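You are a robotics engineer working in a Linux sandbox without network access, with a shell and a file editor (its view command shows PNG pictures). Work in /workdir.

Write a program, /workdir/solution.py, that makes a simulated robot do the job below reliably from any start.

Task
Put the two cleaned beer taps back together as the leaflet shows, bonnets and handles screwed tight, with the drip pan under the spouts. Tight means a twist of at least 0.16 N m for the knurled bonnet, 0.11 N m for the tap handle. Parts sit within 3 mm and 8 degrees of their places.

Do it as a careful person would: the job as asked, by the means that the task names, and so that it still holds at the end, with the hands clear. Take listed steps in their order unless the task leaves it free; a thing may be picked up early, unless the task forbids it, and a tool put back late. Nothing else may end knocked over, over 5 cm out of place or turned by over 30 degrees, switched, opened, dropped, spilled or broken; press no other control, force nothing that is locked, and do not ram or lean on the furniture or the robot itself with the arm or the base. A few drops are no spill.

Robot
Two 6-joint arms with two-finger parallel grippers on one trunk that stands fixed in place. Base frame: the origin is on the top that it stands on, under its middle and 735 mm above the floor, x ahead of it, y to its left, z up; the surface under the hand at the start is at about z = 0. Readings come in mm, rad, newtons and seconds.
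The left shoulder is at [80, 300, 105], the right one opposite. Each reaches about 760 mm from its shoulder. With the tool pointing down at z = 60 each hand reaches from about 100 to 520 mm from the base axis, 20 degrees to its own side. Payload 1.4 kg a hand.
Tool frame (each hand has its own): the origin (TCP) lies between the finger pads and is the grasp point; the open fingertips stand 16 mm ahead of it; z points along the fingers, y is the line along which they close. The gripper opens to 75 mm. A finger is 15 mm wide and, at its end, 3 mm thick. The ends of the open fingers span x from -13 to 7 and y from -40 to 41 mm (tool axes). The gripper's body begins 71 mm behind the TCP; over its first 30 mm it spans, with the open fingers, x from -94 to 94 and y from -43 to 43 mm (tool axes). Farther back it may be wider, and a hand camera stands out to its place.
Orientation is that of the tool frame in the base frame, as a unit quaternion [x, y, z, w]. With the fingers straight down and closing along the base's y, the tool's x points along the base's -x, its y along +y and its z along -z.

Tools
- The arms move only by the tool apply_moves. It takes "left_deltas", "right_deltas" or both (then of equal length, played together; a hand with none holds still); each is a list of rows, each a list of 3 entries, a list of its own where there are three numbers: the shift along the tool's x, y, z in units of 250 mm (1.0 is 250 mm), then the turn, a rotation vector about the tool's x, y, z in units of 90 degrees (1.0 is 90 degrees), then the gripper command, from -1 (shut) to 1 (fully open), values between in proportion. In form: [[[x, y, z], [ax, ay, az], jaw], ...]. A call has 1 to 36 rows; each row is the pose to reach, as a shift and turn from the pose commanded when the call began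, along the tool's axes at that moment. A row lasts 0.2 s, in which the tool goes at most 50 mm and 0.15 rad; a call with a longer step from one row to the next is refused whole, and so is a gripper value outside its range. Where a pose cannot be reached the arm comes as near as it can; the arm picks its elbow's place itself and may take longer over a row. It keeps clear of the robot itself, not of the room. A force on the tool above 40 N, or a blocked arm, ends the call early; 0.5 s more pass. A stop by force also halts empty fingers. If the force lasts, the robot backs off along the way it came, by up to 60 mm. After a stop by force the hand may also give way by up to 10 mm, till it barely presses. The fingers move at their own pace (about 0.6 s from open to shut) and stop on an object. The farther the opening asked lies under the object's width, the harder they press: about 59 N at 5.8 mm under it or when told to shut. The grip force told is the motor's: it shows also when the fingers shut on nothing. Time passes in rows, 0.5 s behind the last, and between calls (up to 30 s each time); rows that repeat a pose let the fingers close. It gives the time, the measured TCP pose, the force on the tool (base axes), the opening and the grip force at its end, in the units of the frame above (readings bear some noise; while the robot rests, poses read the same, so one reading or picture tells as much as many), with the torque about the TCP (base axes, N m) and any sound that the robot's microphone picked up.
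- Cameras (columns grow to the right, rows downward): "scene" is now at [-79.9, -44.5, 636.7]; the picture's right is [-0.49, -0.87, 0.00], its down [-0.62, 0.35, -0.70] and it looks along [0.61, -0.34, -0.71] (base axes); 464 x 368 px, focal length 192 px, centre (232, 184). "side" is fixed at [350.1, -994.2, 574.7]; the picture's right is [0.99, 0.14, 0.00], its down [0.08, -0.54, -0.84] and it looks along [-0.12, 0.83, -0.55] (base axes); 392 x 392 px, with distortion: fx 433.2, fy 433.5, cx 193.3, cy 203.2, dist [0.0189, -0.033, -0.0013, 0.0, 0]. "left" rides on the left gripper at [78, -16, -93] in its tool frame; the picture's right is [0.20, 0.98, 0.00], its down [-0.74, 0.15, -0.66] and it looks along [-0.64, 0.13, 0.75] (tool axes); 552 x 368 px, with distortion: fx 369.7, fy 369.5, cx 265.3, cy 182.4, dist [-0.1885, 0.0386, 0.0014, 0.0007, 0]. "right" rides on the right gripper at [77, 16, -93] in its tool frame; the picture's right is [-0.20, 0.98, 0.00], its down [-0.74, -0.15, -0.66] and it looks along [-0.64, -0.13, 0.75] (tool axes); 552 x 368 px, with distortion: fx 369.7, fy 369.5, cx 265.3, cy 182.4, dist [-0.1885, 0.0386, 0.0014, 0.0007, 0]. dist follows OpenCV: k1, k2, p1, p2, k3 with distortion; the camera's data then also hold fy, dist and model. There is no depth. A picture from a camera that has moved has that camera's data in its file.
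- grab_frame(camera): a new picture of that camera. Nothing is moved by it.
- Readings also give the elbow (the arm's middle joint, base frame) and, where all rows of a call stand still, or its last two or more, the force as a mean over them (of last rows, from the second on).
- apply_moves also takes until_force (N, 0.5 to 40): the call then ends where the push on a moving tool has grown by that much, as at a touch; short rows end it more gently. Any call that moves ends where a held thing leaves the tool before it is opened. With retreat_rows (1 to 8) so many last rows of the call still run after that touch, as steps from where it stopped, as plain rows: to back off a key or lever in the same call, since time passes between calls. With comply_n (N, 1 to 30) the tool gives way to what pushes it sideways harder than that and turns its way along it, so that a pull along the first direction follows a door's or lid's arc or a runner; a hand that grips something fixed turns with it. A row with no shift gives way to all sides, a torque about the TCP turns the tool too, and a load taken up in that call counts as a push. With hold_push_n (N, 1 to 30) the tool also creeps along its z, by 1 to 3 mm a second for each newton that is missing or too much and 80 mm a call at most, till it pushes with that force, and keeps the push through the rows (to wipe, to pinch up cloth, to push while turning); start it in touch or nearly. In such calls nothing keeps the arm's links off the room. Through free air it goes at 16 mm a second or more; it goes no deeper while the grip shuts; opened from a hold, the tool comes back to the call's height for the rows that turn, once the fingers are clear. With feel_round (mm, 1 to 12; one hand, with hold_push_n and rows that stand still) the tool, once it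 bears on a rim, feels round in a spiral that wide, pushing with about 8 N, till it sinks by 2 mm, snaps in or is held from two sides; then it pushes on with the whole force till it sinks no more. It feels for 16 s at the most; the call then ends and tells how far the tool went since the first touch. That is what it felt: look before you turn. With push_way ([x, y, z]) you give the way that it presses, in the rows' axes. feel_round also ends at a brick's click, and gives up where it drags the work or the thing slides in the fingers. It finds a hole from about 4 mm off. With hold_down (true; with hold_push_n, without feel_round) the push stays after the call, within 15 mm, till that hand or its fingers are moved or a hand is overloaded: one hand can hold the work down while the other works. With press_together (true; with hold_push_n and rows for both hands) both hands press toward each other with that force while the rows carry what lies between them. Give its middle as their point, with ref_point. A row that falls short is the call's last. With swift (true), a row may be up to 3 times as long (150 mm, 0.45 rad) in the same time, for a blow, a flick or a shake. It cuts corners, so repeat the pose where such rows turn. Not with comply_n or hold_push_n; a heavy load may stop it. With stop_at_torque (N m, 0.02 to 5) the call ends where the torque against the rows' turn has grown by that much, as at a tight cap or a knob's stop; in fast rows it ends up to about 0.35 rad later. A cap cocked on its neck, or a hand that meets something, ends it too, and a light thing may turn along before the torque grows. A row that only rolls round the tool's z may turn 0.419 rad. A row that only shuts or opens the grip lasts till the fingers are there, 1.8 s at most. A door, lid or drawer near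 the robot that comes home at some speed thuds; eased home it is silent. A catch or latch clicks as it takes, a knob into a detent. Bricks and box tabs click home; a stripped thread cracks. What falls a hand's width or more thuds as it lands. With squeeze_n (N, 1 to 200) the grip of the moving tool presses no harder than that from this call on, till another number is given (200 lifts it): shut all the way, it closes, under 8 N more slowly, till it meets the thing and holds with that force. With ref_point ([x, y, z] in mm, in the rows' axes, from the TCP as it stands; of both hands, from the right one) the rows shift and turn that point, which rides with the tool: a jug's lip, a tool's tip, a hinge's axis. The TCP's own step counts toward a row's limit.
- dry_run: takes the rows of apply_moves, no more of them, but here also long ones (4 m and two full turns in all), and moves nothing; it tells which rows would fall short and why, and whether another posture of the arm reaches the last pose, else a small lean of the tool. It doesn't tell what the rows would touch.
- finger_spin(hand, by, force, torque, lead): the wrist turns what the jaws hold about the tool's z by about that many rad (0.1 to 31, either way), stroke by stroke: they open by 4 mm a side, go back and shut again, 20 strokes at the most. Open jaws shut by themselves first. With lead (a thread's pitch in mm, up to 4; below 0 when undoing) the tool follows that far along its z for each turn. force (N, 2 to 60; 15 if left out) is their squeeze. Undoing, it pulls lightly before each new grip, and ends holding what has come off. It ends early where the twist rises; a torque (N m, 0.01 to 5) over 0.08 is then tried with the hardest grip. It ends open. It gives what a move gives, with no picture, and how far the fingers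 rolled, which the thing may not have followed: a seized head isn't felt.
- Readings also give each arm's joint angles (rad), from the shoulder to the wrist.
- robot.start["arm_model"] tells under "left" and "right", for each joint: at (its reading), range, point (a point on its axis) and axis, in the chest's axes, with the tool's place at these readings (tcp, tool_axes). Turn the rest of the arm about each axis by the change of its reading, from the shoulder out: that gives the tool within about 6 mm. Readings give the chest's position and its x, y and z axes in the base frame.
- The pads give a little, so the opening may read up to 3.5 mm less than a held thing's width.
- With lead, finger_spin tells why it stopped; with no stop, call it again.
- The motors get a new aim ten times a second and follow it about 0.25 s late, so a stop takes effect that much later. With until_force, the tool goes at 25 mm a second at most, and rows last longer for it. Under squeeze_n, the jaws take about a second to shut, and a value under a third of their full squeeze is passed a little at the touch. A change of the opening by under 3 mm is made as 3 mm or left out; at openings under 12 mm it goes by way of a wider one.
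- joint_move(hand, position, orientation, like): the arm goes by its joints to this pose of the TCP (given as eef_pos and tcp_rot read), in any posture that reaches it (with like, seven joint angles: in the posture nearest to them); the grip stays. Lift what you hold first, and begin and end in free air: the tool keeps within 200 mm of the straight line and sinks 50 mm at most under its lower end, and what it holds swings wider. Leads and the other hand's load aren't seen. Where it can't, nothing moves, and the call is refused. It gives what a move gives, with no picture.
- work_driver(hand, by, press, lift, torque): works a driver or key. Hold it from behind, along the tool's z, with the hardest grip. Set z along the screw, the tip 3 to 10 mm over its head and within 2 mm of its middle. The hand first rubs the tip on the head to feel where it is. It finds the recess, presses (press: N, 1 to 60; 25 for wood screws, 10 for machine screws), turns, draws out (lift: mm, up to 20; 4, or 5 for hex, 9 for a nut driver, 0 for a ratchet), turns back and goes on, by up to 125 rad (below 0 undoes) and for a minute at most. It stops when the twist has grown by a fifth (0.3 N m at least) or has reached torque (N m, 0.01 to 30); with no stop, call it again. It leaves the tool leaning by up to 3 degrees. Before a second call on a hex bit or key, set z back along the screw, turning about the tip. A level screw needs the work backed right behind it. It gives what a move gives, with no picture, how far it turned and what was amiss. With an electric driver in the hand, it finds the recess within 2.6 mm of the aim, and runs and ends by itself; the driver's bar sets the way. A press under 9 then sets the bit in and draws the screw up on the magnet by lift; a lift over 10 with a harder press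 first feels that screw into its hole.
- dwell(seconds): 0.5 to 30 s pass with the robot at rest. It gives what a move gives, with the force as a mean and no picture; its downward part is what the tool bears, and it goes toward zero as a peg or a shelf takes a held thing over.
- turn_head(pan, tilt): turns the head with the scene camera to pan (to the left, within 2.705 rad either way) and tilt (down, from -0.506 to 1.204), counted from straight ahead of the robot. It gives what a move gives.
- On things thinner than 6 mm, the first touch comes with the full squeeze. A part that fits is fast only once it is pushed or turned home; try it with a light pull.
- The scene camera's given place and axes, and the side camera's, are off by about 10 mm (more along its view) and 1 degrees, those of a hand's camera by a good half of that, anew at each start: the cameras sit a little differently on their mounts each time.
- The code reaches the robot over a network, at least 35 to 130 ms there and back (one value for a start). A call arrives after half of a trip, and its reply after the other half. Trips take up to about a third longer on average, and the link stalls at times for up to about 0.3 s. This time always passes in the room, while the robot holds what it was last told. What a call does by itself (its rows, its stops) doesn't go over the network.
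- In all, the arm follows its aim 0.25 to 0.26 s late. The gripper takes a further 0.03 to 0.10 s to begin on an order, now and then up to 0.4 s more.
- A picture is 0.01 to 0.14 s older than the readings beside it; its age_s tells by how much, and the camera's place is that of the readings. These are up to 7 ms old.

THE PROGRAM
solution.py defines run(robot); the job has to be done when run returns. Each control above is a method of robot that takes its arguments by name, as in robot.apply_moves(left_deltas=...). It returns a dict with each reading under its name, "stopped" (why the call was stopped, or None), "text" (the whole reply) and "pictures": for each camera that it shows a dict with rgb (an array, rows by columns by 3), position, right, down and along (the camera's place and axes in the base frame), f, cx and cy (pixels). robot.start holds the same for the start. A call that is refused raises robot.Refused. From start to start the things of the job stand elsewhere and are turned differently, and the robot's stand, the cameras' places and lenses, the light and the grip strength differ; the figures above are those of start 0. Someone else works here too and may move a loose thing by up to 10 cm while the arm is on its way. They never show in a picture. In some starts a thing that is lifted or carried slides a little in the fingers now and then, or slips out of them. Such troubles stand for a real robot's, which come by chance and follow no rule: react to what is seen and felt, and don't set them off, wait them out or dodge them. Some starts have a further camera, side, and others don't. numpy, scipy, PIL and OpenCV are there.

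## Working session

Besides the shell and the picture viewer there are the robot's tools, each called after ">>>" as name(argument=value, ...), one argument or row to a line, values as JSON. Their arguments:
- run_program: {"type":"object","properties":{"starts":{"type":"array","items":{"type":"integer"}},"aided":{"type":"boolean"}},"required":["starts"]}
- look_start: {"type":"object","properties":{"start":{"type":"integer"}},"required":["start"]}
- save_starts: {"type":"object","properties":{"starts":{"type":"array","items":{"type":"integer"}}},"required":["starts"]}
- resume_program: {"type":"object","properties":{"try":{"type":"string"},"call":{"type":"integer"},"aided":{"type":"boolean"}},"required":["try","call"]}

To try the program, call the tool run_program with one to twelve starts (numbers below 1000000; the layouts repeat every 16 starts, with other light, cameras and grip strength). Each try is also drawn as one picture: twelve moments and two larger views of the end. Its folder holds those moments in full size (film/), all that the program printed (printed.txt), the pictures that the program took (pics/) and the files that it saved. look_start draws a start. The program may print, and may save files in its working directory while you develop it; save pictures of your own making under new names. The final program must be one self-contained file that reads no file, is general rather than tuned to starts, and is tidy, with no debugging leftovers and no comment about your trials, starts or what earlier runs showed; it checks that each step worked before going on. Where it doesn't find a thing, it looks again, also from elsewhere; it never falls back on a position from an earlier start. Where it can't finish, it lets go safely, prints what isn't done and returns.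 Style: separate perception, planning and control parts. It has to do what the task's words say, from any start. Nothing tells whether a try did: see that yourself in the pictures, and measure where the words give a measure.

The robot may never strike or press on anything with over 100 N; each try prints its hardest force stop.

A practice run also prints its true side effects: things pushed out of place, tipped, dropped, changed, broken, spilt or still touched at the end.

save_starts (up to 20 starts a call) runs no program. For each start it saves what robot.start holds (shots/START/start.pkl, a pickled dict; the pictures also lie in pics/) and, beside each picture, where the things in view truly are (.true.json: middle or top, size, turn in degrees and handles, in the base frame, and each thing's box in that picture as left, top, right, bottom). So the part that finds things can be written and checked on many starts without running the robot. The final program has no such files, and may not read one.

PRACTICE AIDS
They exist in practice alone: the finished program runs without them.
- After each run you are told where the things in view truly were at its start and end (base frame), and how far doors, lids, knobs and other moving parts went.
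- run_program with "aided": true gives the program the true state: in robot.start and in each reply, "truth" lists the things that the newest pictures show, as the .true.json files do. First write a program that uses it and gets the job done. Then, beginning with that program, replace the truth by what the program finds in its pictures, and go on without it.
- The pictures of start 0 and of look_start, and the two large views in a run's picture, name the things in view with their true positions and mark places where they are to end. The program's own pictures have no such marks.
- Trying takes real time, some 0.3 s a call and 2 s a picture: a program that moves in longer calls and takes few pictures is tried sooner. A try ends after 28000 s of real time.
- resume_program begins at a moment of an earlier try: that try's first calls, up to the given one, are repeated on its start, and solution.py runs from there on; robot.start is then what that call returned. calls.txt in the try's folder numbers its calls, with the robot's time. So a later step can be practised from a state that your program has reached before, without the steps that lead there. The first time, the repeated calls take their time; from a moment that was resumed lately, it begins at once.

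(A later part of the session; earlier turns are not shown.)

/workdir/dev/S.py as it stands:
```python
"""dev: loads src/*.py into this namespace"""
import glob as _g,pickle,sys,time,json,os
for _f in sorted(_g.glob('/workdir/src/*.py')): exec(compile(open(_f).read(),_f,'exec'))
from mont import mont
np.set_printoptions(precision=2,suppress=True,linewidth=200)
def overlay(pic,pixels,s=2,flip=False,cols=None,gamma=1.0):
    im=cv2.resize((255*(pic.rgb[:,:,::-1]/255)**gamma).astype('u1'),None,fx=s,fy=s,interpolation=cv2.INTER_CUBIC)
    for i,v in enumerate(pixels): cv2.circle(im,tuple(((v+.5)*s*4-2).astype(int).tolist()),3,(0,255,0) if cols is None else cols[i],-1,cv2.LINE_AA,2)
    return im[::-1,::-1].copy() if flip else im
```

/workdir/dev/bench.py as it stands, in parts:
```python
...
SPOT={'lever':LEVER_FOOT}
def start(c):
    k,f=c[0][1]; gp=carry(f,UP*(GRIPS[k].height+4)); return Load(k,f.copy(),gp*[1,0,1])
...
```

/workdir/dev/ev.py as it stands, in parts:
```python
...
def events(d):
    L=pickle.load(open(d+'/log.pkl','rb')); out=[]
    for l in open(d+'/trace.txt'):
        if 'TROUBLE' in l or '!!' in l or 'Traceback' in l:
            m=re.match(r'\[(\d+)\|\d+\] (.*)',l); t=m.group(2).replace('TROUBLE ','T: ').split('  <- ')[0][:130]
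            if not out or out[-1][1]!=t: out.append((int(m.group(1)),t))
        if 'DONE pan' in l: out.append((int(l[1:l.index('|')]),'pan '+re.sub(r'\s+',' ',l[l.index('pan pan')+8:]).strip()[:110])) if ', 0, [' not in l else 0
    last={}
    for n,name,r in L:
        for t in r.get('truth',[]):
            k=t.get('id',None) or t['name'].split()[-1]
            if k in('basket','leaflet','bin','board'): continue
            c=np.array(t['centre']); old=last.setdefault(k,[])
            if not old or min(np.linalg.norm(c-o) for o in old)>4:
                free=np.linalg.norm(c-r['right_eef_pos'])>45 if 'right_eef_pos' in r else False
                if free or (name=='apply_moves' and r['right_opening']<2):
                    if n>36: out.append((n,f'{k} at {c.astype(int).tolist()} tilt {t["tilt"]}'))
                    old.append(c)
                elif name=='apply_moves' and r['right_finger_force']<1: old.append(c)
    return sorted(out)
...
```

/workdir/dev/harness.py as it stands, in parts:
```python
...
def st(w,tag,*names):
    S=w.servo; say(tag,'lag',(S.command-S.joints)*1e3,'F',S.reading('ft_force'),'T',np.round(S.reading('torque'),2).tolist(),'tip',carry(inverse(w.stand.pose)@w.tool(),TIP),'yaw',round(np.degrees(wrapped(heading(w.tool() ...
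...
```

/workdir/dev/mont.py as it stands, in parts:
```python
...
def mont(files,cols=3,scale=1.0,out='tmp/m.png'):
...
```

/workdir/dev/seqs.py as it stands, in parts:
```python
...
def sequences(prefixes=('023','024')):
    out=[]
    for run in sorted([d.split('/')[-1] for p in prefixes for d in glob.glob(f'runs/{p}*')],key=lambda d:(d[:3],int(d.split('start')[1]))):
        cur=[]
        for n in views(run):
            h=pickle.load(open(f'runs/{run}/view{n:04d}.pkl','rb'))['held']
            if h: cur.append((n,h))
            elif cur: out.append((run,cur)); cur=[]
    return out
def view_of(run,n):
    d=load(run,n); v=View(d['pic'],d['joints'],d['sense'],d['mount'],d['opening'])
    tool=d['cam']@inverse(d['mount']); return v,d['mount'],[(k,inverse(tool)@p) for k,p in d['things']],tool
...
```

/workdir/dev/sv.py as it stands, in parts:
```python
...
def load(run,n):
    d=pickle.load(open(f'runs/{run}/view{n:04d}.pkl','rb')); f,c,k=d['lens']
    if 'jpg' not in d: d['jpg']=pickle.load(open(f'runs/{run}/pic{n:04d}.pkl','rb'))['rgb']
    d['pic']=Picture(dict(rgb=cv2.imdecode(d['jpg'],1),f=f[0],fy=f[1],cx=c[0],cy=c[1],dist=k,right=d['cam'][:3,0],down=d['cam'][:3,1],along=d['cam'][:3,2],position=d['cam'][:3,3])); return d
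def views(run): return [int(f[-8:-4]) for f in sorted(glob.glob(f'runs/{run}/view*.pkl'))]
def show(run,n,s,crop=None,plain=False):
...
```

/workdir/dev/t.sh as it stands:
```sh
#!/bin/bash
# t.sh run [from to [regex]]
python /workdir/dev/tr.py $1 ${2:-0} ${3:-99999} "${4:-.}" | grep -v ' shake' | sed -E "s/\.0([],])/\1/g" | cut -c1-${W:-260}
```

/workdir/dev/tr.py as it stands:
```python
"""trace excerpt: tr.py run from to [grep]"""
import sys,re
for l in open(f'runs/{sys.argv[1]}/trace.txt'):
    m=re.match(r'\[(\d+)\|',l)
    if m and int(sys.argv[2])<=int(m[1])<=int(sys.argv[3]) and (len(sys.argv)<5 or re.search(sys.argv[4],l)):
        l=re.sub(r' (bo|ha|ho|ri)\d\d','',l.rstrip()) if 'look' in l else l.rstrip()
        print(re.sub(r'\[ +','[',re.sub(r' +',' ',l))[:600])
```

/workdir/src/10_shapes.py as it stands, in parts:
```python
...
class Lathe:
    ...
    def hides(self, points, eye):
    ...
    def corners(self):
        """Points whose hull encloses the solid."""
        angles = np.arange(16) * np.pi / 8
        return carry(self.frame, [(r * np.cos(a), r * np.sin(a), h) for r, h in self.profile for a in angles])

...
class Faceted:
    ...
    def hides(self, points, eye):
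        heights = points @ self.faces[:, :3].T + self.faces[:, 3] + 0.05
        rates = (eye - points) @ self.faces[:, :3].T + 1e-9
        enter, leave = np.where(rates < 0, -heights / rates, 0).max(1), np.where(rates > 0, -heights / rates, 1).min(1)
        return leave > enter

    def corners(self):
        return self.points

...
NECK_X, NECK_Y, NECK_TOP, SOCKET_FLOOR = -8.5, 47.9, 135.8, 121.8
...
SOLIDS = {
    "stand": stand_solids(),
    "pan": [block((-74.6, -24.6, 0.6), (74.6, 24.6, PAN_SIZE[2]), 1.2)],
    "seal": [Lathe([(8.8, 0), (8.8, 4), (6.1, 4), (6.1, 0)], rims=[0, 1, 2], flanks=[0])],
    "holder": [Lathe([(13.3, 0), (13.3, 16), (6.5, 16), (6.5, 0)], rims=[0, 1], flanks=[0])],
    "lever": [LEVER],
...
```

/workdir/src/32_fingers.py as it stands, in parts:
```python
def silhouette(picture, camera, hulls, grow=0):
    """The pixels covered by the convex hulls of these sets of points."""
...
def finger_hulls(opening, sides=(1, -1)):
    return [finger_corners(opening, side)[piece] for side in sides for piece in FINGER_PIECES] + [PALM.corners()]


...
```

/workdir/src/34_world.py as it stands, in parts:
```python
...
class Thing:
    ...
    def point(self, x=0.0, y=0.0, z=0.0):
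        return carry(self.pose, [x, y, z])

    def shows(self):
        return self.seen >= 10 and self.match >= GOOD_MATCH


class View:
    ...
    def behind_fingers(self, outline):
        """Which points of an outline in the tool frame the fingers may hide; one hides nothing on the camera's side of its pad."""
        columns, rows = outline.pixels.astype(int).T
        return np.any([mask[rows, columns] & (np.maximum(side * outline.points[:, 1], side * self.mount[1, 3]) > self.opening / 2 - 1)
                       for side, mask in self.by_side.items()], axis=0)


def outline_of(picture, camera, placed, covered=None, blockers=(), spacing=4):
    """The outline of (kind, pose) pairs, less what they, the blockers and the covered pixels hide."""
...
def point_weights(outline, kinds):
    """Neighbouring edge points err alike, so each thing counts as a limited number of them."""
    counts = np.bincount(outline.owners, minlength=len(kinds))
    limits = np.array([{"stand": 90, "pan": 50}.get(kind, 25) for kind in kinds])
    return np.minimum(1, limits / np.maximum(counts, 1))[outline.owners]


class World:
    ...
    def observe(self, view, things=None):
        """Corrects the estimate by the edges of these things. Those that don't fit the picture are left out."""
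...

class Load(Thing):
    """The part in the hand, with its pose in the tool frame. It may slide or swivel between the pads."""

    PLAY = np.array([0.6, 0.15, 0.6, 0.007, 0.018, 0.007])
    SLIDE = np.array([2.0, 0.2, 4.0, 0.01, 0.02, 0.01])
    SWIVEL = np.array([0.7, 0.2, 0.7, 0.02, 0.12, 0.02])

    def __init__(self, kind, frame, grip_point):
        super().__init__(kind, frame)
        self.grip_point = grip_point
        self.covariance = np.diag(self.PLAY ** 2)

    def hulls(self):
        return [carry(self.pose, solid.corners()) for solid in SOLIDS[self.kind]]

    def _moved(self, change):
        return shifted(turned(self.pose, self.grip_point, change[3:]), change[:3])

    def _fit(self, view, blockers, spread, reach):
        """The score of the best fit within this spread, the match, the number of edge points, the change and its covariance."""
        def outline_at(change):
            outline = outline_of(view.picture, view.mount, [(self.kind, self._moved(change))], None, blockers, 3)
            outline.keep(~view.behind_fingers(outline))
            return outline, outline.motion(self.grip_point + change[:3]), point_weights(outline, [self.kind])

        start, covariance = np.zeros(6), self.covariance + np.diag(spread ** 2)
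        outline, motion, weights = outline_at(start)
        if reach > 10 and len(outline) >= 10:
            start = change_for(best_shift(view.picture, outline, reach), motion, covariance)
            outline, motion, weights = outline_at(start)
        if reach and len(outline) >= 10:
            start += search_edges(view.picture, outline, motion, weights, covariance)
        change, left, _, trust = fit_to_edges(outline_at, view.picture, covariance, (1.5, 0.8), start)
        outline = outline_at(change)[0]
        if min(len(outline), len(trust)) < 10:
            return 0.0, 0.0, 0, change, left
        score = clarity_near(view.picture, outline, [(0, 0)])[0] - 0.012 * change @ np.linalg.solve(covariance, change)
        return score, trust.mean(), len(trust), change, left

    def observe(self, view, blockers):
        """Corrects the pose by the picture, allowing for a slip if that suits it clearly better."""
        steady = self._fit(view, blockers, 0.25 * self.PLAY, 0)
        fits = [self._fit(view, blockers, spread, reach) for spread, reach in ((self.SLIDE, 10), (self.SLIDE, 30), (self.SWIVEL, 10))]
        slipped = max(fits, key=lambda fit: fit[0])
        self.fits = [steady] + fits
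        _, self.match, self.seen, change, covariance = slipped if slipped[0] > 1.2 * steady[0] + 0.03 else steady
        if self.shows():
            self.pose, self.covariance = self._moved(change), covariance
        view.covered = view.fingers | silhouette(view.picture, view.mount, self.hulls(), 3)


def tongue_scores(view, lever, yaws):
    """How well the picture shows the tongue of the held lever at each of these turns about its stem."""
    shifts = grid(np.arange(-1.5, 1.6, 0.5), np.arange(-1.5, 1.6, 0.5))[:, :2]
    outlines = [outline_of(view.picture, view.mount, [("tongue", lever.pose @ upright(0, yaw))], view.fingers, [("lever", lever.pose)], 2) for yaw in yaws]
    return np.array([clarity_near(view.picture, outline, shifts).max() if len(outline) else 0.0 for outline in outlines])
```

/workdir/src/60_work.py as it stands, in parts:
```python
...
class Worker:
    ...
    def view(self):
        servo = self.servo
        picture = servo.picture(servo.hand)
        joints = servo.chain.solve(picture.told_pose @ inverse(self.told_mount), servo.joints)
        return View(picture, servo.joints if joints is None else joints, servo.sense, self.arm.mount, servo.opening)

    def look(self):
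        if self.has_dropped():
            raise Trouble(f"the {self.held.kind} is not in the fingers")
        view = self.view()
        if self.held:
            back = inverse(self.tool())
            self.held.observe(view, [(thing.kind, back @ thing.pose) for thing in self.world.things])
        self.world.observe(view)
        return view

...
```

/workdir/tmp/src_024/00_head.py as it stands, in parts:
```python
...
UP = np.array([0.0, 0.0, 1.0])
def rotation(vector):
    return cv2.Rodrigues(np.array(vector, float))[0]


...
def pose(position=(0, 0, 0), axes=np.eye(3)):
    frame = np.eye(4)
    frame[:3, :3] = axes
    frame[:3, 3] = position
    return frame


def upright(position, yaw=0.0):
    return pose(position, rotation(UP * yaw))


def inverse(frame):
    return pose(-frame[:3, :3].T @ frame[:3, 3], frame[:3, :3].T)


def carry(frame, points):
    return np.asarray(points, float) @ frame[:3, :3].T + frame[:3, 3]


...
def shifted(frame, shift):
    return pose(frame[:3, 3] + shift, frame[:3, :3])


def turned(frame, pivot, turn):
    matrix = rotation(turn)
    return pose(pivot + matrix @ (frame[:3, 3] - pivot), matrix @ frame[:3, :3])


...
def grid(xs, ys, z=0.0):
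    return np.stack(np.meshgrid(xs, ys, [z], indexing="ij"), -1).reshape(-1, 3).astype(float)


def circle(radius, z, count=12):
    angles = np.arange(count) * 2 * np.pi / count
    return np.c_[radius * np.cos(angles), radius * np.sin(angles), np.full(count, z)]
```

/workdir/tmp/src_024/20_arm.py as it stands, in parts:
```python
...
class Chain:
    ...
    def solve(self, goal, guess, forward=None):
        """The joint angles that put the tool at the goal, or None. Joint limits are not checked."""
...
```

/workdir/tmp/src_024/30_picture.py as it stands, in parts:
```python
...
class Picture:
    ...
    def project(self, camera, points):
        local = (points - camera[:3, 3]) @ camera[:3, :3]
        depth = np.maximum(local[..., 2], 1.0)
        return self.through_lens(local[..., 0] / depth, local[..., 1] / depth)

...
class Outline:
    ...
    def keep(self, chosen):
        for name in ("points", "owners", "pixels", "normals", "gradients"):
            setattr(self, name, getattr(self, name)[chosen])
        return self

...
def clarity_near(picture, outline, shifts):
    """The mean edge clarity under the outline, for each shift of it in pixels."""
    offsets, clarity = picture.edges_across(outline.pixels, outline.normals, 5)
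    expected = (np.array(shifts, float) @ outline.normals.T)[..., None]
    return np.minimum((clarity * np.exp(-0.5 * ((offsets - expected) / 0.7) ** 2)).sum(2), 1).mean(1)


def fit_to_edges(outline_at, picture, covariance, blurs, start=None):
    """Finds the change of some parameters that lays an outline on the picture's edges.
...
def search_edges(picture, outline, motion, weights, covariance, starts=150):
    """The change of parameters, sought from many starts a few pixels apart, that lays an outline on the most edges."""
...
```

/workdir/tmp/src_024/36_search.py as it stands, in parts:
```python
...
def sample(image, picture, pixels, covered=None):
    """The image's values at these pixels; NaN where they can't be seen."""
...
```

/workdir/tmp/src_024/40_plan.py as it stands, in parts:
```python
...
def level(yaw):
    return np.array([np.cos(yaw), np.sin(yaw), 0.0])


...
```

```bash
cd /workdir && export PYTHONPATH=$PYTHONPATH:dev && cat > dev/bench2.py <<'EOF'
"""synthetic slides: the estimate is put back by a slide just before a view"""
from bench import *
def trial(a):
    run,c=a; rng=np.random.default_rng(c[0][0]); h=start(c); k=h.kind; res=[]; import copy
    for i,(n,(kind,old)) in enumerate(c[:7]):
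        v,mount,bl,tool=view_of(run,n)
        if kind!=h.kind:
            x=(inverse(h.pose)@old)[:3,0]; h.kind,h.pose=kind,h.pose@upright(0,np.arctan2(x[1],x[0]))
        g=copy.deepcopy(h); h.observe(v,bl)
        if i:
            d=np.array([rng.normal(0,1.5),0,rng.uniform(1.5,3.5 if k in('seal','ring') else 9)]); g.pose=shifted(g.pose,-d); g.observe(v,bl)
            res.append((k,run,n,i,d,g.point(z=SPOT.get(k,0))-h.point(z=SPOT.get(k,0)),g.match,[f[0] for f in g.fits]))
    return res
if __name__=='__main__':
    S=[s for s in pickle.load(open('tmp/seqs.pkl','rb')) if s[1][0][1][0] in sys.argv[1].split(',')]
    with Pool(2) as p: R=sum(p.map(trial,S),[])
    for k in sys.argv[1].split(','):
        e=np.array([np.linalg.norm(r[5]) for r in R if r[0]==k]); print(k,len(e),np.percentile(e,[50,80,90,95]),'>1.5:',(e>1.5).sum())
        for r in [r for r in R if r[0]==k and np.linalg.norm(r[5])>1.5][:7]: print('   ',*r[1:4],r[4].round(1),r[5].round(1),round(r[6],2),np.round(r[7],2))
EOF
time OMP_NUM_THREADS=1 python dev/bench2.py lever,seal,ring,bonnet,handle,pan
```

```text
lever 238 [0.47 0.77 1.52 4.71] >1.5: 24
    023_start0 176 4 [1.8 0.  7.5] [-1.7  0.7 -7.5] 0.48 [0.14 0.23 0.19 0.17]
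    023_start0 260 5 [1.  0.  2.1] [ 1.1  0.1 -2.1] 0.64 [0.35 0.43 0.38 0.38]
    023_start2 159 4 [1.6 0.  8.9] [-1.5  0.1 -9. ] 0.37 [0.15 0.18 0.16 0.19]
    023_start6 162 5 [-1.6  0.   6.3] [ 3.6  0.1 -6.7] 0.58 [0.29 0.36 0.08 0.39]
    023_start6 190 6 [1.1 0.  6.3] [-1.3  0.  -6.3] 0.42 [0.22 0.26 0.22 0.21]
    024_start3 155 4 [0.2 0.  7.3] [ 4.6  0.1 -8.6] 0.52 [0.17 0.19 0.05 0.31]
    024_start3 157 5 [-0.3  0.   8.3] [ 5.   0.3 -9.4] 0.52 [0.17 0.23 0.08 0.28]
seal 166 [0.56 0.93 1.69 2.06] >1.5: 23
    023_start0 108 2 [-0.9  0.   1.8] [ 0.9  0.  -1.4] 0.79 [0.55 0.6  0.6  0.59]
    023_start0 137 2 [-1.7  0.   2.7] [ 1.5  0.  -2.3] 0.74 [0.51 0.61 0.61 0.57]
    023_start1 106 6 [-1.3  0.   1.5] [ 1.1  0.  -1.4] 0.68 [0.41 0.5  0.5  0.48]
    023_start2 122 1 [-0.9  0.   1.6] [ 0.9  0.1 -1.3] 0.72 [0.46 0.53 0.53 0.51]
    024_start3 93 3 [-1.   0.   1.9] [ 1.   0.  -1.6] 0.73 [0.45 0.51 0.51 0.51]
    024_start7 108 2 [-0.9  0.   1.8] [ 1.   0.1 -1.4] 0.77 [0.52 0.63 0.63 0.6 ]
    024_start7 144 2 [-1.8  0.   1.9] [ 1.5  0.1 -1.8] 0.73 [0.47 0.56 0.56 0.54]
ring 138 [0.42 0.99 1.83 2.23] >1.5: 18
    023_start1 308 6 [-1.8  0.   2.5] [ 1.7  0.  -2.4] 0.72 [0.53 0.6  0.6  0.56]
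    023_start2 283 4 [-2.5  0.   3.5] [ 2.5 -0.  -3.5] 0.69 [0.42 0.45 0.45 0.48]
    023_start6 267 1 [-0.7  0.   1.7] [ 0.8  0.  -1.3] 0.66 [0.41 0.49 0.49 0.47]
    023_start6 281 6 [-1.1  0.   2.3] [ 1.2  0.  -1.9] 0.75 [0.51 0.64 0.64 0.62]
    023_start6 298 2 [-0.3  0.   2.2] [ 0.9  0.  -1.2] 0.76 [0.23 0.55 0.55 0.56]
    024_start4 285 4 [-1.1  0.   2. ] [ 1.1  0.  -1.8] 0.69 [0.42 0.5  0.5  0.49]
    024_start4 313 3 [-1.5  0.   1.7] [ 1.3  0.  -1.7] 0.68 [0.41 0.51 0.51 0.49]
bonnet 126 [0.13 0.24 0.34 0.39] >1.5: 1
    024_start15 348 1 [1.9 0.  6.1] [ -5.5   0.  -13.6] 0.44 [0.1  0.2  0.2  0.22]
handle 72 [0.42 1.21 1.5  1.79] >1.5: 7
    023_start0 787 2 [0.3 0.  5. ] [ 0.8  0.1 -2.2] 0.81 [0.43 0.7  0.7  0.59]
    023_start0 789 3 [-1.9  0.   1.7] [ 0.5  0.1 -1.7] 0.83 [0.42 0.74 0.74 0.73]
    023_start0 793 4 [-2.9  0.   2.4] [ 0.6  0.1 -1.7] 0.83 [0.31 0.73 0.73 0.67]
    023_start2 699 2 [2.  0.  7.7] [ 0.6  0.1 -1.7] 0.82 [0.22 0.69 0.69 0.41]
    023_start6 733 1 [-0.1  0.   9. ] [ 0.6  0.2 -1.7] 0.78 [0.28 0.49 0.49 0.39]
    023_start6 735 2 [-2.1  0.   6.2] [ 0.7  0.2 -2. ] 0.83 [0.3  0.74 0.74 0.61]
    023_start6 737 3 [-0.9  0.   1.9] [ 0.6  0.1 -1.5] 0.82 [0.7  0.75 0.75 0.76]
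pan 73 [1.2  2.22 2.59 3.55] >1.5: 31
    023_start0 47 1 [-0.7  0.   5.5] [-2.6  0.3 -4.1] 0.77 [0.22 0.58 0.53 0.46]
    023_start0 50 2 [0.2 0.  7.6] [ 1.7 -0.3 -1.8] 0.81 [0.24 0.59 0.5  0.29]
    023_start0 54 3 [-0.2  0.   7.3] [ 1.  -0.2 -1.8] 0.8 [0.29 0.61 0.52 0.28]
    023_start0 56 4 [0.8 0.  6. ] [ 1.9  0.  -0.3] 0.78 [0.37 0.59 0.51 0.41]
    023_start1 46 1 [2.2 0.  3.4] [ 1.2 -0.1 -1.4] 0.8 [0.41 0.66 0.59 0.61]
    023_start1 49 2 [0.5 0.  8.8] [ 2.1 -0.   0.1] 0.77 [0.25 0.59 0.5  0.44]
    023_start1 53 3 [1.2 0.  7.9] [ 1.7 -0.1 -1.3] 0.79 [0.21 0.59 0.5  0.41]
real	1m20.620s
user	2m22.464s
sys	0m9.573s
```

```bash
cd /workdir && export PYTHONPATH=$PYTHONPATH:dev && python - <<'EOF'
p='src/34_world.py'; s=open(p).read()
a=s.index('class Load(Thing):'); b=s.index('def tongue_scores')
s=s[:a]+'''class Load(Thing):
    """The part in the hand, with its pose in the tool frame. It may sink between the pads, or be pushed askew."""

    PLAY = np.array([0.6, 0.15, 0.6, 0.007, 0.018, 0.007])
    ASKEW = np.array([1.2, 0.2, 1.5, 0.02, 0.1, 0.02])

    def __init__(self, kind, frame, grip_point):
        super().__init__(kind, frame)
        self.grip_point = grip_point
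        self.covariance = np.diag(self.PLAY ** 2)

    def hulls(self):
        return [carry(self.pose, solid.corners()) for solid in SOLIDS[self.kind]]

    def _fit(self, view, blockers, slip, doubt):
        """The best fit after about this slip: its score, match and number of edge points, the pose and its covariance."""
        def moved(change):
            return shifted(turned(self.pose, self.grip_point, change[3:]), slip + change[:3])

        def outline_at(change):
            outline = outline_of(view.picture, view.mount, [(self.kind, moved(change))], None, blockers, 3)
            outline.keep(~view.behind_fingers(outline))
            return outline, outline.motion(self.grip_point + slip + change[:3]), point_weights(outline, [self.kind])

        start, covariance = np.zeros(6), self.covariance + doubt
        outline, motion, weights = outline_at(start)
        if len(outline) >= 10 and doubt.max() > 0.5:
            start = search_edges(view.picture, outline, motion, weights, covariance)
        change, left, _, trust = fit_to_edges(outline_at, view.picture, covariance, (1.5, 0.8), start)
        outline = outline_at(change)[0]
        if min(len(outline), len(trust)) < 10:
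            return 0.0, 0.0, 0, self.pose, left
        oddness = change @ np.linalg.solve(covariance, change) + slip @ slip / 16
        return clarity_near(view.picture, outline, [(0, 0)])[0] - 0.012 * oddness, trust.mean(), len(trust), moved(change), left

    def observe(self, view, down, blockers):
        """Corrects the pose by the picture, allowing for a slip if that suits it clearly better. All is in the tool frame."""
        down = np.r_[down * [1, 0, 1], 0, 0, 0]
        steady = self._fit(view, blockers, np.zeros(3), np.diag((0.25 * self.PLAY) ** 2))
        fits = [self._fit(view, blockers, way * down[:3], np.diag(self.PLAY ** 2) + np.outer(down, down) * 2) for way in (2, 5, 8, 11)]
        slipped = max(fits + [self._fit(view, blockers, np.zeros(3), np.diag(self.ASKEW ** 2))], key=lambda fit: fit[0])
        self.fits = [steady, slipped]
        _, self.match, self.seen, frame, covariance = slipped if slipped[0] > 1.2 * steady[0] + 0.03 else steady
        if self.shows():
            self.pose, self.covariance = frame, covariance
        view.covered = view.fingers | silhouette(view.picture, view.mount, self.hulls(), 3)


'''+s[b:]
open(p,'w').write(s)
p='src/60_work.py'; s=open(p).read()
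s=s.replace("self.held.observe(view, [(","self.held.observe(view, -back[:3, 2], [(")
open(p,'w').write(s)
for p in ('dev/bench.py','dev/bench2.py'):
    s=open(p).read().replace('.observe(v,bl)','.observe(v,-tool[2,:3],bl)')
    s=s.replace("d=np.array([rng.normal(0,1.5),0,rng.uniform(1.5,3.5 if k in('seal','ring') else 9)])","d=(-tool[2,:3]*[1,0,1]+[rng.normal(0,.15),0,0])*rng.uniform(1.5,3.5 if k in('seal','ring') else 9)")
    open(p,'w').write(s)
EOF
export OMP_NUM_THREADS=1; python dev/bench.py lever,pan,seal,ring,bonnet,handle;  python dev/bench2.py lever,seal,ring,bonnet,handle,pan | cut -c1-130 | awk '/^[a-z]/{c=0} c++<5'
```

```text
023_start0 lever 260:[-2.0,-0.1,-0.3] 4° 34/53 m0.75 n96
023_start6 bonnet 457:[0.8,-0.0,4.6] 2° 13/59 m0.78 n163
024_start3 lever 255:[-0.6,0.0,-1.8] 1° 12/42 m0.73 n84
024_start4 pan 58:[0.7,-0.5,1.7] 2° 26/58 m0.78 n142
024_start8 lever 177:[-0.5,-0.6,-0.9] 1° 50/64 m0.80 n31
024_start13 handle 420:[1.7,-0.5,-0.4] 2° 34/68 m0.80 n122
024_start14 seal 141:[0.3,0.0,2.3] 0° 14/50 m0.68 n80
024_start15 lever 225:[0.3,0.1,2.6] 0° 25/67 m0.79 n30
024_start15 bonnet 348:[3.0,-0.0,8.2] 1° 13/41 m0.73 n141
024_start17 bonnet 380:[1.0,-0.0,4.4] 1° 9/64 m0.79 n137
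024_start18 pan 50:[0.0,-0.2,4.9] 1° 31/63 m0.78 n151
024_start18 ring 250:[0.5,-0.0,1.9] 0° 13/53 m0.76 n69
lever lean error [0.62 1.33 1.77 2.72] match [0.58 0.66 0.71 0.77]
lever 238 [0.38 0.72 0.94 1.15] >1.5: 5
    024_start3 218 4 [1.  0.  4.9] [ 0.2  0.  -2.3] 0.74 [0.21 0.45]
    024_start8 221 5 [-0.6  0.   6.1] [ 1.  0. -3.] 0.79 [0.38 0.58]
    024_start13 232 5 [0. 0. 5.] [ 0.5  0.2 -1.5] 0.8 [0.28 0.61]
    024_start17 191 4 [-0.5  0.   4.2] [ 0.3  0.2 -2.3] 0.77 [0.4  0.57]
seal 166 [0.28 0.51 0.69 0.97] >1.5: 0
ring 138 [0.27 0.5  0.65 0.83] >1.5: 0
bonnet 126 [0.19 0.43 0.61 0.78] >1.5: 1
    024_start15 348 1 [2.5 0.  6. ] [ -5.5   0.  -14.2] 0.42 [0.09 0.2 ]
handle 72 [0.46 0.82 1.08 1.3 ] >1.5: 0
pan 73 [0.39 1.44 1.97 2.04] >1.5: 14
    023_start0 54 3 [-0.3  0.   6.6] [ 1.1 -0.1 -1.5] 0.78 [0.27 0.56]
    023_start1 46 1 [0.7 0.  3.4] [ 0.9 -0.1 -1.3] 0.79 [0.47 0.65]
    023_start2 49 1 [-0.7  0.   7.2] [ 1.3 -0.1 -1.6] 0.77 [0.22 0.58]
    023_start2 56 3 [-0.7  0.   3.6] [ 1.2 -0.2 -1.6] 0.77 [0.29 0.62]
```

```bash
cd /workdir && export PYTHONPATH=$PYTHONPATH:dev && sed -i 's|np.diag(self.PLAY \*\* 2) + np.outer(down, down) \* 2)|np.diag(self.PLAY ** 2) * way / 2 + np.outer(down, down) * 2)|' src/34_world.py && W=230 dev/t.sh 024_start14 133 158 | sed -E 's/corr \[[^]]*\]//'; python - <<'EOF'
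import pickle
for n,name,r in pickle.load(open('/workdir/runs/024_start14/log.pkl','rb')):
    if 143<=n<=152: print(n,name,r.get('right_opening'),[(t['centre'],t['tilt'],t['foot_top_z']) for t in r.get('truth',[]) if t['name'].endswith('seal') and t['centre'][2]>100])
EOF
python dev/sv.py 024_start14 4 1.6 139,143,147,152 tip plain
```

```text
[133|232] look [287.2 -97. 24.7]  st73 se78
[135|237] trim 2 [0.21, -0.1, 0.63]
[136|240] grip (0, 8) 16.6 6.8
[137|240] look [287.9 -96.4 24.6]  st71 held [-0.2 -0. 16.3] [-8.1 0.1 -56.7] 0.73 77
[138|242] slide err [0.3 0.1 1.8 4.5 -5.5 -0.4] F [-0.7 -0.2 -3.6]
[139|242] look [287.6 -96.8 42.6]  st76 held [-0.2 0. 16.4] [-8.3 0.1 -56.7] 0.74 77
[141|244] look [348.4 -212.5 178.1]  st73 pa85 held [0.3 0.2 17.4] [-4.4 -0.4 -57.1] 0.7 77
[143|246] look [380. -203.5 164.6]  st76 held [1.8 0.3 16.6] [-9.8 -0.6 -56.5] 0.77 78
[145|253] trim 1 [0.45, 0.15, 0.72]
[146|254] dip 2.2990290687283164 at [-9.5 47.5 140. ] F [-2.7 -0.4 0.1]
[147|254] look [381. -206.8 157.1]  st77 held [1.5 0.3 16.8] [-9.5 -0.8 -56.5] 0.67 78
[148|256] dip 5.985124375229674 at [-8.5 47.6 136.9] F [-3.3 -1. 1.4]
[149|258] grip (30,) 29.6 0.0
[149|258] let go [('seal', [373, -212, 137], -109, 37, [128, 145]), ('seal', [372, -308, 133], -80, 0, [131, 135])]
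[150|259] slide err [0.1 -0.1 -0.2 0.7 -3.3 0.3] F [-8. -2.2 -4.8]
[152|260] look [345.8 -214.7 192.4]  st70 pa85 se43
[154|263] look [353.2 -229.7 189.3]  st73 se51
[156|266] look [344.1 -206.1 190.4]  st71 pa85 se42
[156|266] inspect False seal [-8.3 47.9 124.2] [-0.5 -0.3 -0.3] 0.42 23 [('seal', [373, -212, 137], -109, 37, [128, 145]), ('seal', [372, -308, 133], -80, 0, [131, 135])]
[156|266] TROUBLE the seal is not where it should be <- run carry_out carry_out fit_seal miss
[157|267] grip (65.7,) 65.7 0.1
[158|270] slide err [-0.7 -0.3 0.9 3.2 -4.8 -1.9] F [0.3 -0.1 -3.4]
143 grab_frame None [([372.0, -209.0, 156.0], 0, [154.0, 158.0]), ([372.0, -308.0, 133.0], 0, [131.0, 135.0])]
144 apply_moves 16.6 [([373.0, -211.0, 150.0], 3, [148.0, 153.0]), ([372.0, -308.0, 133.0], 0, [131.0, 135.0])]
145 apply_moves 16.6 [([373.0, -212.0, 150.0], 3, [148.0, 153.0]), ([372.0, -308.0, 133.0], 0, [131.0, 135.0])]
146 apply_moves 16.6 [([374.0, -212.0, 149.0], 3, [146.0, 152.0]), ([372.0, -308.0, 133.0], 0, [131.0, 135.0])]
147 grab_frame None [([374.0, -212.0, 148.0], 3, [146.0, 151.0]), ([372.0, -308.0, 133.0], 0, [131.0, 135.0])]
148 apply_moves 16.6 [([374.0, -212.0, 146.0], 4, [143.0, 149.0]), ([372.0, -308.0, 133.0], 0, [131.0, 135.0])]
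149 apply_moves 29.6 [([373.0, -212.0, 137.0], 37, [128.0, 145.0]), ([372.0, -308.0, 133.0], 0, [131.0, 135.0])]
150 apply_moves 29.6 [([373.0, -212.0, 137.0], 37, [128.0, 145.0]), ([372.0, -308.0, 133.0], 0, [131.0, 135.0])]
151 apply_moves 49.7 [([373.0, -212.0, 137.0], 37, [128.0, 145.0]), ([372.0, -308.0, 133.0], 0, [131.0, 135.0])]
152 grab_frame None [([373.0, -212.0, 137.0], 37, [128.0, 145.0]), ([372.0, -308.0, 133.0], 0, [131.0, 135.0])]
```

View /workdir/tmp/m.png

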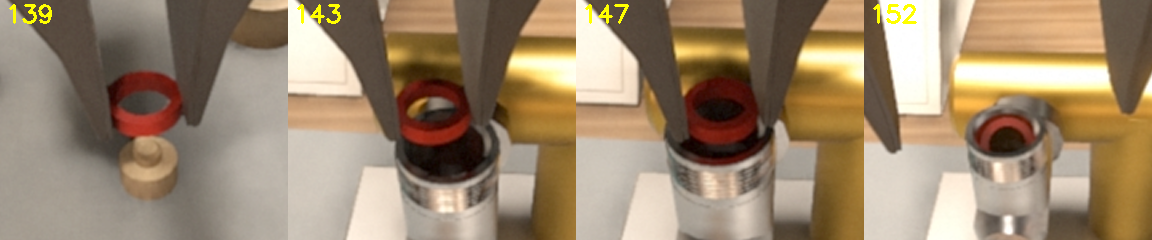

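```bash
cd /workdir && export PYTHONPATH=$PYTHONPATH:dev && cat > dev/insp.py <<'EOF'
from sv import *
import re
def inspections(kind,prefixes=('023','024')):
    out=[]
    for run in sorted([d.split('/')[-1] for p in prefixes for d in glob.glob(f'runs/{p}*')],key=lambda d:(d[:3],int(d.split('start')[1]))):
        V=views(run); last=0
        for l in open(f'runs/{run}/trace.txt'):
            m=re.match(r'\[(\d+)\|',l)
            if m and ' let go' in l: last=int(m.group(1))
            if m and re.search(r'inspect \w+ '+kind,l):
                n=int(m.group(1)); side=1 if float(l[l.index(kind):].split('[')[1].split(']')[0].split()[1])>0 else -1
                out.append((run,[v for v in V if last<v<=n],side,'True' in l))
    return out
def crop(run,n,side,z=130,r=26,s=3):
    d=load(run,n); st=[p for k,p in d['things'] if k=='stand'][0]; u=d['pic'].project(d['cam'],carry(st,[NECK_X,side*NECK_Y,z]))
    im=cv2.getRectSubPix(d['pic'].rgb,(2*r,2*r),tuple(u.tolist()))[::-1,::-1,::-1]; im=cv2.resize((255*(im/255)**.7).astype('u1'),None,fx=s,fy=s,interpolation=cv2.INTER_CUBIC)
    cv2.putText(im,f'{run[9:]}@{n}',(2,12),0,.45,(0,255,255),1); return im
if __name__=='__main__':
    I=inspections(sys.argv[1]); print([(r,v) for r,v,s,ok in I if not ok or len(v)>1])
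    J=[i for i in I if not i[3]]+[i for i in I if i[3]][::3]
    mont([crop(r,n,s,r=30,s=2.6) for r,v,s,ok in J for n in v][:21],7,1)
EOF
python dev/insp.py seal
```

```text
[('024_start4', [157, 159]), ('024_start8', [111, 113, 115]), ('024_start9', [107, 109, 111]), ('024_start9', [143, 145, 147]), ('024_start14', [152, 154, 156]), ('024_start18', [117, 119, 121])]
```

View /workdir/tmp/m.png

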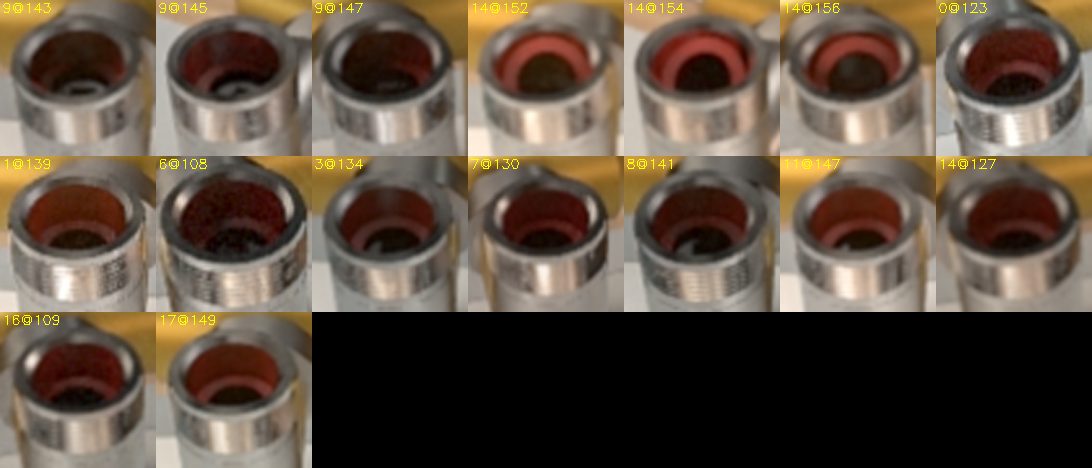

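```bash
cd /workdir && export PYTHONPATH=$PYTHONPATH:dev && cat > dev/s1.py <<'EOF'
from insp import *
def measure(run,n,side):
    d=load(run,n); st=[p for k,p in d['things'] if k=='stand'][0]; pic=d['pic']; cam=d['cam']; eye=carry(inverse(st),cam[:3,3])
    logs=np.log(pic.sharp+6); red=logs[...,0]-logs[...,1]; out=[]
    for pts in (circle(7.4,SOCKET_FLOOR+4,36),np.vstack([circle(r,SOCKET_FLOOR+4,12) for r in (1.5,3,4)]),circle(11.7,NECK_TOP,24)):
        pts=pts+[NECK_X,side*NECK_Y,0]; vis=~np.any([s.hides(pts+sh,eye) for s in SOLIDS['stand'] for sh in ([0,0,0],[0,0,-.8] if pts[0,2]<130 else [0,0,0])],axis=0)
        v=sample(red,pic,pic.project(cam,carry(st,pts[vis]))); out.append((len(v),*(np.round(np.percentile(v,[20,50,80]),2) if len(v) else [0]*3)))
    return out
for r,v,s,ok in inspections('seal'):
    for n in v: print(r[4:],n,*[' '.join(map(str,o))+' |' for o in measure(r,n,s)])
print('empty')
for r,v,s,ok in inspections('seal')[::2]:
    if s<0: print(r[4:],v[0],*[' '.join(map(str,o))+' |' for o in measure(r,v[0],-s)])
EOF
python dev/s1.py | awk '{printf "%s%s", $0, (NR%2?"    ":"\n")}'
```

```text
start0 123 15 0.77 0.87 1.07 | 19 0.38 0.49 0.56 | 24 -0.01 0.01 0.04 |    start0 158 15 0.66 0.8 1.0 | 20 0.16 0.28 0.43 | 24 0.03 0.04 0.07 |
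start1 111 13 1.01 1.06 1.2 | 14 0.24 0.33 0.44 | 24 0.05 0.09 0.12 |    start1 139 14 0.67 0.76 0.85 | 15 0.47 0.54 0.6 | 24 0.08 0.1 0.13 |
start2 111 15 0.76 0.78 1.02 | 19 0.22 0.36 0.43 | 24 0.07 0.09 0.13 |    start2 140 15 0.87 1.02 1.13 | 19 0.32 0.37 0.46 | 24 0.08 0.1 0.11 |
start6 108 15 0.65 0.74 1.02 | 18 0.21 0.4 0.52 | 24 0.03 0.06 0.08 |    start6 138 15 0.77 0.86 1.01 | 19 0.35 0.53 0.61 | 24 0.06 0.09 0.11 |
start3 102 15 0.65 0.82 1.29 | 21 0.13 0.26 0.38 | 24 0.03 0.06 0.12 |    start3 134 15 0.61 0.64 0.75 | 21 0.21 0.29 0.37 | 24 0.04 0.05 0.07 |
start4 124 15 1.07 1.17 1.24 | 19 0.29 0.32 0.41 | 24 0.08 0.11 0.13 |    start4 157 15 0.84 0.95 1.05 | 19 0.29 0.49 0.54 | 24 0.09 0.1 0.17 |
start4 159 14 0.74 0.8 0.85 | 15 0.08 0.2 0.24 | 24 0.09 0.12 0.17 |    start7 130 13 1.07 1.11 1.19 | 15 0.44 0.49 0.52 | 24 0.11 0.14 0.2 |
start7 166 14 0.8 0.9 0.96 | 15 0.27 0.5 0.58 | 24 0.11 0.14 0.16 |    start8 111 16 0.84 0.91 0.96 | 22 0.26 0.3 0.4 | 24 0.02 0.04 0.08 |
start8 113 15 0.28 0.8 0.98 | 23 0.02 0.08 0.13 | 24 0.01 0.04 0.07 |    start8 115 15 0.65 0.75 0.87 | 21 0.15 0.36 0.45 | 24 0.04 0.05 0.1 |
start8 141 15 0.73 0.8 0.96 | 21 0.2 0.29 0.37 | 24 0.04 0.05 0.11 |    start9 107 14 0.48 0.86 0.97 | 17 0.29 0.36 0.41 | 24 0.04 0.08 0.11 |
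start9 109 15 0.15 0.18 0.23 | 15 0.1 0.15 0.23 | 24 0.01 0.04 0.2 |    start9 111 15 0.68 0.78 0.81 | 18 0.38 0.46 0.54 | 24 0.08 0.09 0.14 |
start9 143 15 0.56 0.67 0.75 | 18 0.14 0.19 0.24 | 24 0.08 0.1 0.15 |    start9 145 14 0.6 0.81 0.96 | 15 0.06 0.08 0.17 | 24 0.07 0.11 0.15 |
start9 147 14 0.47 0.81 1.05 | 16 0.25 0.29 0.35 | 24 0.04 0.08 0.12 |    start11 119 15 0.84 0.92 1.11 | 19 0.43 0.46 0.56 | 24 0.08 0.11 0.15 |
start11 147 15 0.75 0.84 0.98 | 18 0.37 0.48 0.59 | 24 0.09 0.1 0.12 |    start13 101 14 0.88 1.05 1.12 | 18 0.42 0.49 0.77 | 24 0.14 0.17 0.19 |
start13 133 15 0.65 0.9 1.1 | 18 0.29 0.48 0.57 | 24 0.15 0.16 0.21 |    start14 127 14 0.79 0.85 1.0 | 15 0.43 0.5 0.63 | 24 0.11 0.14 0.2 |
start14 152 14 0.53 0.69 0.86 | 15 0.35 0.39 0.46 | 24 0.12 0.16 0.22 |    start14 154 14 0.58 0.87 1.03 | 13 0.44 0.47 0.53 | 24 0.13 0.18 0.24 |
start14 156 14 0.34 0.52 0.85 | 15 0.43 0.49 0.53 | 24 0.12 0.19 0.21 |    start15 116 14 0.74 0.87 0.98 | 15 0.25 0.28 0.43 | 24 0.04 0.06 0.12 |
start15 145 13 0.77 0.91 1.06 | 15 0.24 0.37 0.42 | 24 0.06 0.08 0.12 |    start16 109 14 0.76 0.83 1.03 | 16 0.21 0.34 0.44 | 24 0.08 0.11 0.14 |
start16 142 15 0.31 0.77 0.89 | 17 0.35 0.49 0.56 | 24 0.09 0.1 0.14 |    start17 117 14 0.86 1.03 1.11 | 15 0.39 0.43 0.59 | 24 0.04 0.06 0.11 |
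start17 149 14 0.79 0.84 0.9 | 16 0.41 0.48 0.52 | 24 0.07 0.08 0.09 |    start18 117 15 0.56 0.78 0.84 | 18 0.19 0.3 0.35 | 24 0.07 0.09 0.12 |
start18 119 14 0.1 0.14 0.16 | 16 0.11 0.13 0.17 | 24 -0.01 0.03 0.11 |    start18 121 14 0.73 0.86 0.96 | 18 0.28 0.42 0.49 | 24 0.09 0.11 0.16 |
start18 146 14 0.75 0.78 0.9 | 17 0.27 0.43 0.49 | 24 0.09 0.1 0.12 |    empty
start0 123 13 0.1 0.11 0.14 | 8 0.02 0.02 0.03 | 24 0.02 0.02 0.05 |    start1 111 12 0.11 0.12 0.17 | 6 0.06 0.06 0.07 | 24 0.06 0.07 0.12 |
start2 111 13 0.13 0.17 0.22 | 13 0.05 0.06 0.07 | 24 0.05 0.07 0.1 |    start6 108 12 0.11 0.14 0.16 | 6 0.05 0.06 0.06 | 24 0.04 0.05 0.08 |
start3 102 13 0.08 0.12 0.14 | 15 0.02 0.03 0.03 | 24 0.02 0.02 0.05 |    start4 124 13 0.13 0.14 0.19 | 11 0.07 0.07 0.08 | 24 0.07 0.07 0.11 |
start7 130 12 0.19 0.23 0.33 | 9 0.09 0.1 0.1 | 24 0.08 0.09 0.12 |    start8 111 13 0.1 0.13 0.16 | 13 0.02 0.03 0.03 | 24 0.02 0.03 0.07 |
start9 107 12 0.1 0.11 0.14 | 6 0.05 0.06 0.07 | 24 0.06 0.07 0.1 |    start11 119 13 0.18 0.19 0.23 | 13 0.07 0.07 0.08 | 24 0.06 0.07 0.11 |
start13 101 13 0.19 0.2 0.25 | 9 0.12 0.12 0.14 | 24 0.11 0.12 0.15 |    start14 127 11 0.19 0.2 0.22 | 6 0.09 0.09 0.1 | 24 0.09 0.1 0.12 |
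start15 116 12 0.1 0.11 0.12 | 6 0.04 0.04 0.05 | 24 0.03 0.04 0.07 |    start16 109 12 0.12 0.15 0.19 | 7 0.06 0.06 0.08 | 24 0.06 0.07 0.1 |
start17 117 12 0.1 0.11 0.13 | 6 0.04 0.04 0.05 | 24 0.03 0.04 0.07 |    start18 117 13 0.15 0.16 0.2 | 10 0.08 0.08 0.09 | 24 0.07 0.08 0.11 |
```

```bash
cd /workdir && export PYTHONPATH=$PYTHONPATH:dev && cat > dev/s1.py <<'EOF'
from insp import *
def measure(run,n,side):
    d=load(run,n); st=[p for k,p in d['things'] if k=='stand'][0]; pic=d['pic']; cam=d['cam']
    cov=silhouette(pic,d['mount'],finger_hulls(d['opening']),3); neck=st@upright((NECK_X,side*NECK_Y,0)); best=[]
    shifts=grid(np.arange(-1,1.1,1),np.arange(-1,1.1,1))[:,:2]
    for tilt in (.45,.55,.65):
      for b in np.arange(16)*np.pi/8:
        f=neck@pose(UP*(SOCKET_FLOOR+8.8*np.sin(tilt)+1.2)+level(b),rotation(-tilt*level(b+np.pi/2)))@pose((0,0,-2))
        o=outline_of(pic,cam,[('seal',f)],cov,[('stand',st)],2); best.append((clarity_near(pic,o,shifts).max() if len(o)>10 else 0,len(o),tilt,round(np.degrees(b))))
    o=outline_of(pic,cam,[('seal',neck@upright(UP*SOCKET_FLOOR))],cov,[('stand',st)],2)
    m=silhouette(pic,cam,[carry(neck,circle(9.5,NECK_TOP-1,24))]); e=(pic.sharp[...,0]-pic.sharp[...,1])[m]
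    return round(max(best)[0],2),*max(best)[1:],round(clarity_near(pic,o,shifts).max(),2) if len(o) else -1,int(np.percentile(e,80)),int(np.median(pic.rgb))
R=[(r[4:],n,*measure(r,n,s)) for r,v,s,ok in inspections('seal') for n in v]
for r in sorted(R,key=lambda r:-r[2])[:8]: print(*r)
print()
for r in sorted(R,key=lambda r:-r[7])[:8]: print(*r)
EOF
python dev/s1.py
```

```text
start14 154 0.67 53 0.55 0 0.15 69 122
start14 152 0.64 45 0.45 0 0.15 64 141
start14 156 0.62 45 0.55 0 0.14 51 112
start17 149 0.41 54 0.45 202 0.61 37 121
start9 111 0.39 57 0.45 202 0.63 34 100
start0 158 0.38 61 0.45 180 0.62 34 102
start1 139 0.38 57 0.45 180 0.51 39 137
start11 147 0.38 57 0.45 202 0.59 42 137

start14 154 0.67 53 0.55 0 0.15 69 122
start14 152 0.64 45 0.45 0 0.15 64 141
start14 156 0.62 45 0.55 0 0.14 51 112
start11 147 0.38 57 0.45 202 0.59 42 137
start1 139 0.38 57 0.45 180 0.51 39 137
start6 138 0.36 64 0.45 180 0.51 39 121
start13 101 0.29 59 0.45 202 0.52 38 119
start17 149 0.41 54 0.45 202 0.61 37 121
```

```bash
cd /workdir && export PYTHONPATH=$PYTHONPATH:dev && grep -h "inspect .* ring" runs/02[34]*/trace.txt | sed -E 's/\[\(.*//' | awk '{printf "%s%s", $0, (NR%2?"    ":"\n")}' | cut -c1-170; grep -h "inspect .* lever" runs/02[34]*/trace.txt | sed -E 's/\[\(.*//; s/.*lever//' | awk '{printf "%s%s", $0, (NR%3?"    ":"\n")}'; python - <<'EOF'
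from insp import *
I=inspections('ring'); J=[i for i in I if not i[3]]+[i for i in I if i[3]][::6]
ims=[]
for r,v,s,ok in J:
    for n in v:
        d=load(r,n); st=[p for k,p in d['things'] if k=='stand'][0]; u=d['pic'].size-1-d['pic'].project(d['cam'],carry(st,[NECK_X,s*NECK_Y,142])); ims.append(show(r,n,2.2,[u[0]-35,u[1]-45,u[0]+35,u[1]+35]))
mont(ims[:7],7,1)
EOF
```

```text
[309|573] inspect True ring [ -8.5 -47.8 133.4] [ 1.5 -1.   0.1] 0.74 45     [348|646] inspect True ring [ -8.4  47.7 134.1] [ 1.5 -0.1 -0.4] 0.76 53 
[281|502] inspect True ring [ -8.6 -48.4 134.2] [ 0.1 -0.2 -0.3] 0.71 53     [312|554] inspect True ring [ -8.5  47.7 134. ] [ 0.1  0.  -0.2] 0.74 49 
[262|464] inspect True ring [ -8.6 -47.9 133.3] [ 0.7 -0.5 -0.5] 0.71 47     [295|524] inspect True ring [ -8.5  48.  134.1] [ 0.7 -0.1 -0. ] 0.71 53 
[285|536] inspect True ring [ -8.6 -48.3 133.9] [ 0.4  0.1 -0.6] 0.72 51     [315|588] inspect True ring [ -8.5  47.9 134. ] [ 0.4 -0.2 -0.3] 0.72 53 
[284|512] inspect True ring [ -8.5 -47.6 133.6] [ 0.9 -0.7  0.2] 0.73 43     [317|571] inspect True ring [ -8.6  48.3 133.6] [ 0.9 -0.5 -0.1] 0.78 42 
[283|496] inspect True ring [ -8.5 -48.4 133.9] [ 0.  -0.5 -0.4] 0.7 50     [315|552] inspect True ring [ -8.4  47.9 136.6] [0.1 0.3 0.4] 0.54 51 
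[272|471] inspect True ring [ -8.5 -47.8 134.2] [-0.1 -0.1  0.4] 0.72 45     [301|522] inspect True ring [ -8.5  47.6 134.4] [-0.1 -0.2 -0.5] 0.72 49 
[293|526] inspect True ring [ -8.5 -48.2 134.2] [-0.3 -0.2 -0.2] 0.74 49     [326|585] inspect True ring [ -8.4  47.6 133.7] [-0.3 -0.2 -0.2] 0.74 43 
[263|453] inspect True ring [ -8.4 -47.9 137. ] [ 0.8  0.2 -0. ] 0.62 52     [293|508] inspect True ring [ -8.6  48.1 133.5] [ 0.8 -0.5  0.5] 0.74 47 
[296|524] inspect True ring [ -8.5 -47.9 134. ] [ 0.  -0.2 -0.5] 0.68 53     [328|580] inspect True ring [ -8.5  48.2 135.1] [ 0.  -0.2  0. ] 0.69 53 
[308|577] inspect True ring [ -8.6 -48.4 133.2] [-0.5 -0.7 -0.2] 0.78 39     [347|653] inspect True ring [ -8.6  48.1 132.9] [-0.5 -0.8  0.7] 0.78 39 
[275|490] inspect True ring [ -8.3 -47.5 133.4] [ 0.3 -0.4  0.6] 0.72 44     [312|558] inspect False ring [ -8.3  48.  137.3] [ 0.3 -0.4  1.1] 0.63 51 
 [ -8.5 -48.2 132.9] [ 1.5 -0.1  0.1] 0.61 79      [ -8.6  48.  130.2] [1.5 1.4 0.1] 0.67 78      [ -8.5 -48.1 133.3] [ 0.1 -0.4 -0.7] 0.64 78 
 [ -8.5  48.  132.7] [ 0.1 -0.4 -0.6] 0.66 79      [ -8.4 -47.8 132.9] [ 0.7 -0.3 -0.1] 0.58 78      [ -8.6  48.2 130.6] [0.7 0.7 0.2] 0.62 81 
 [ -8.4 -47.8 133. ] [ 0.4 -0.3 -0.1] 0.62 83      [ -8.5  48.2 132.9] [ 0.4 -0.5 -0.2] 0.63 83      [ -8.5 -47.8 129.8] [ 0.9 -0.2  0.1] 0.79 73 
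 [ -8.5  47.9 129.8] [ 0.9 -0.  -0. ] 0.71 74      [ -8.5 -48.1 133. ] [ 0.1 -0.4 -0.7] 0.63 78      [ -8.4  47.9 132.9] [ 0.1  0.  -0.9] 0.57 78 
 [ -8.4 -47.8 133. ] [-0.1 -0.3 -0.1] 0.64 77      [ -8.5  47.9 132.7] [-0.1  0.  -0.4] 0.62 77      [ -8.5 -47.9 129.9] [ 1.2 -0.4 -0.2] 0.75 75 
 [ -8.5  47.9 131.7] [ 1.2 -0.1 -0. ] 0.32 78      [ -8.5 -48.  133.2] [-0.4 -0.1 -0.5] 0.64 73      [ -8.5  47.8 131.2] [-0.3 -0.1  0.2] 0.65 73 
 [ -8.4 -47.7 132.8] [ 0.7 -0.3 -0.1] 0.62 78      [ -8.4  47.8 133.3] [ 0.8  0.1 -0.8] 0.61 78      [ -8.5 -48.1 132.9] [ 0.2  0.  -0.4] 0.61 77 
 [ -8.5  47.9 131.7] [ 0.2 -0.2 -0. ] 0.47 75      [ -8.6 -47.9 129.5] [ 0.1 -0.1 -0.2] 0.7 76      [ -8.4  47.8 130.2] [ 0.1  0.1 -0.6] 0.65 79 
 [ -8.5 -48.1 129.9] [-0.5 -0.5 -0.1] 0.73 70      [ -8.5  48.  132.3] [-0.5 -0.1 -0.2] 0.6 72      [ -8.5 -48.1 133.2] [ 0.3 -0.3 -0.2] 0.62 78 
 [ -8.4  47.9 133.5] [ 0.3 -0.1 -0.4] 0.62 78     
```

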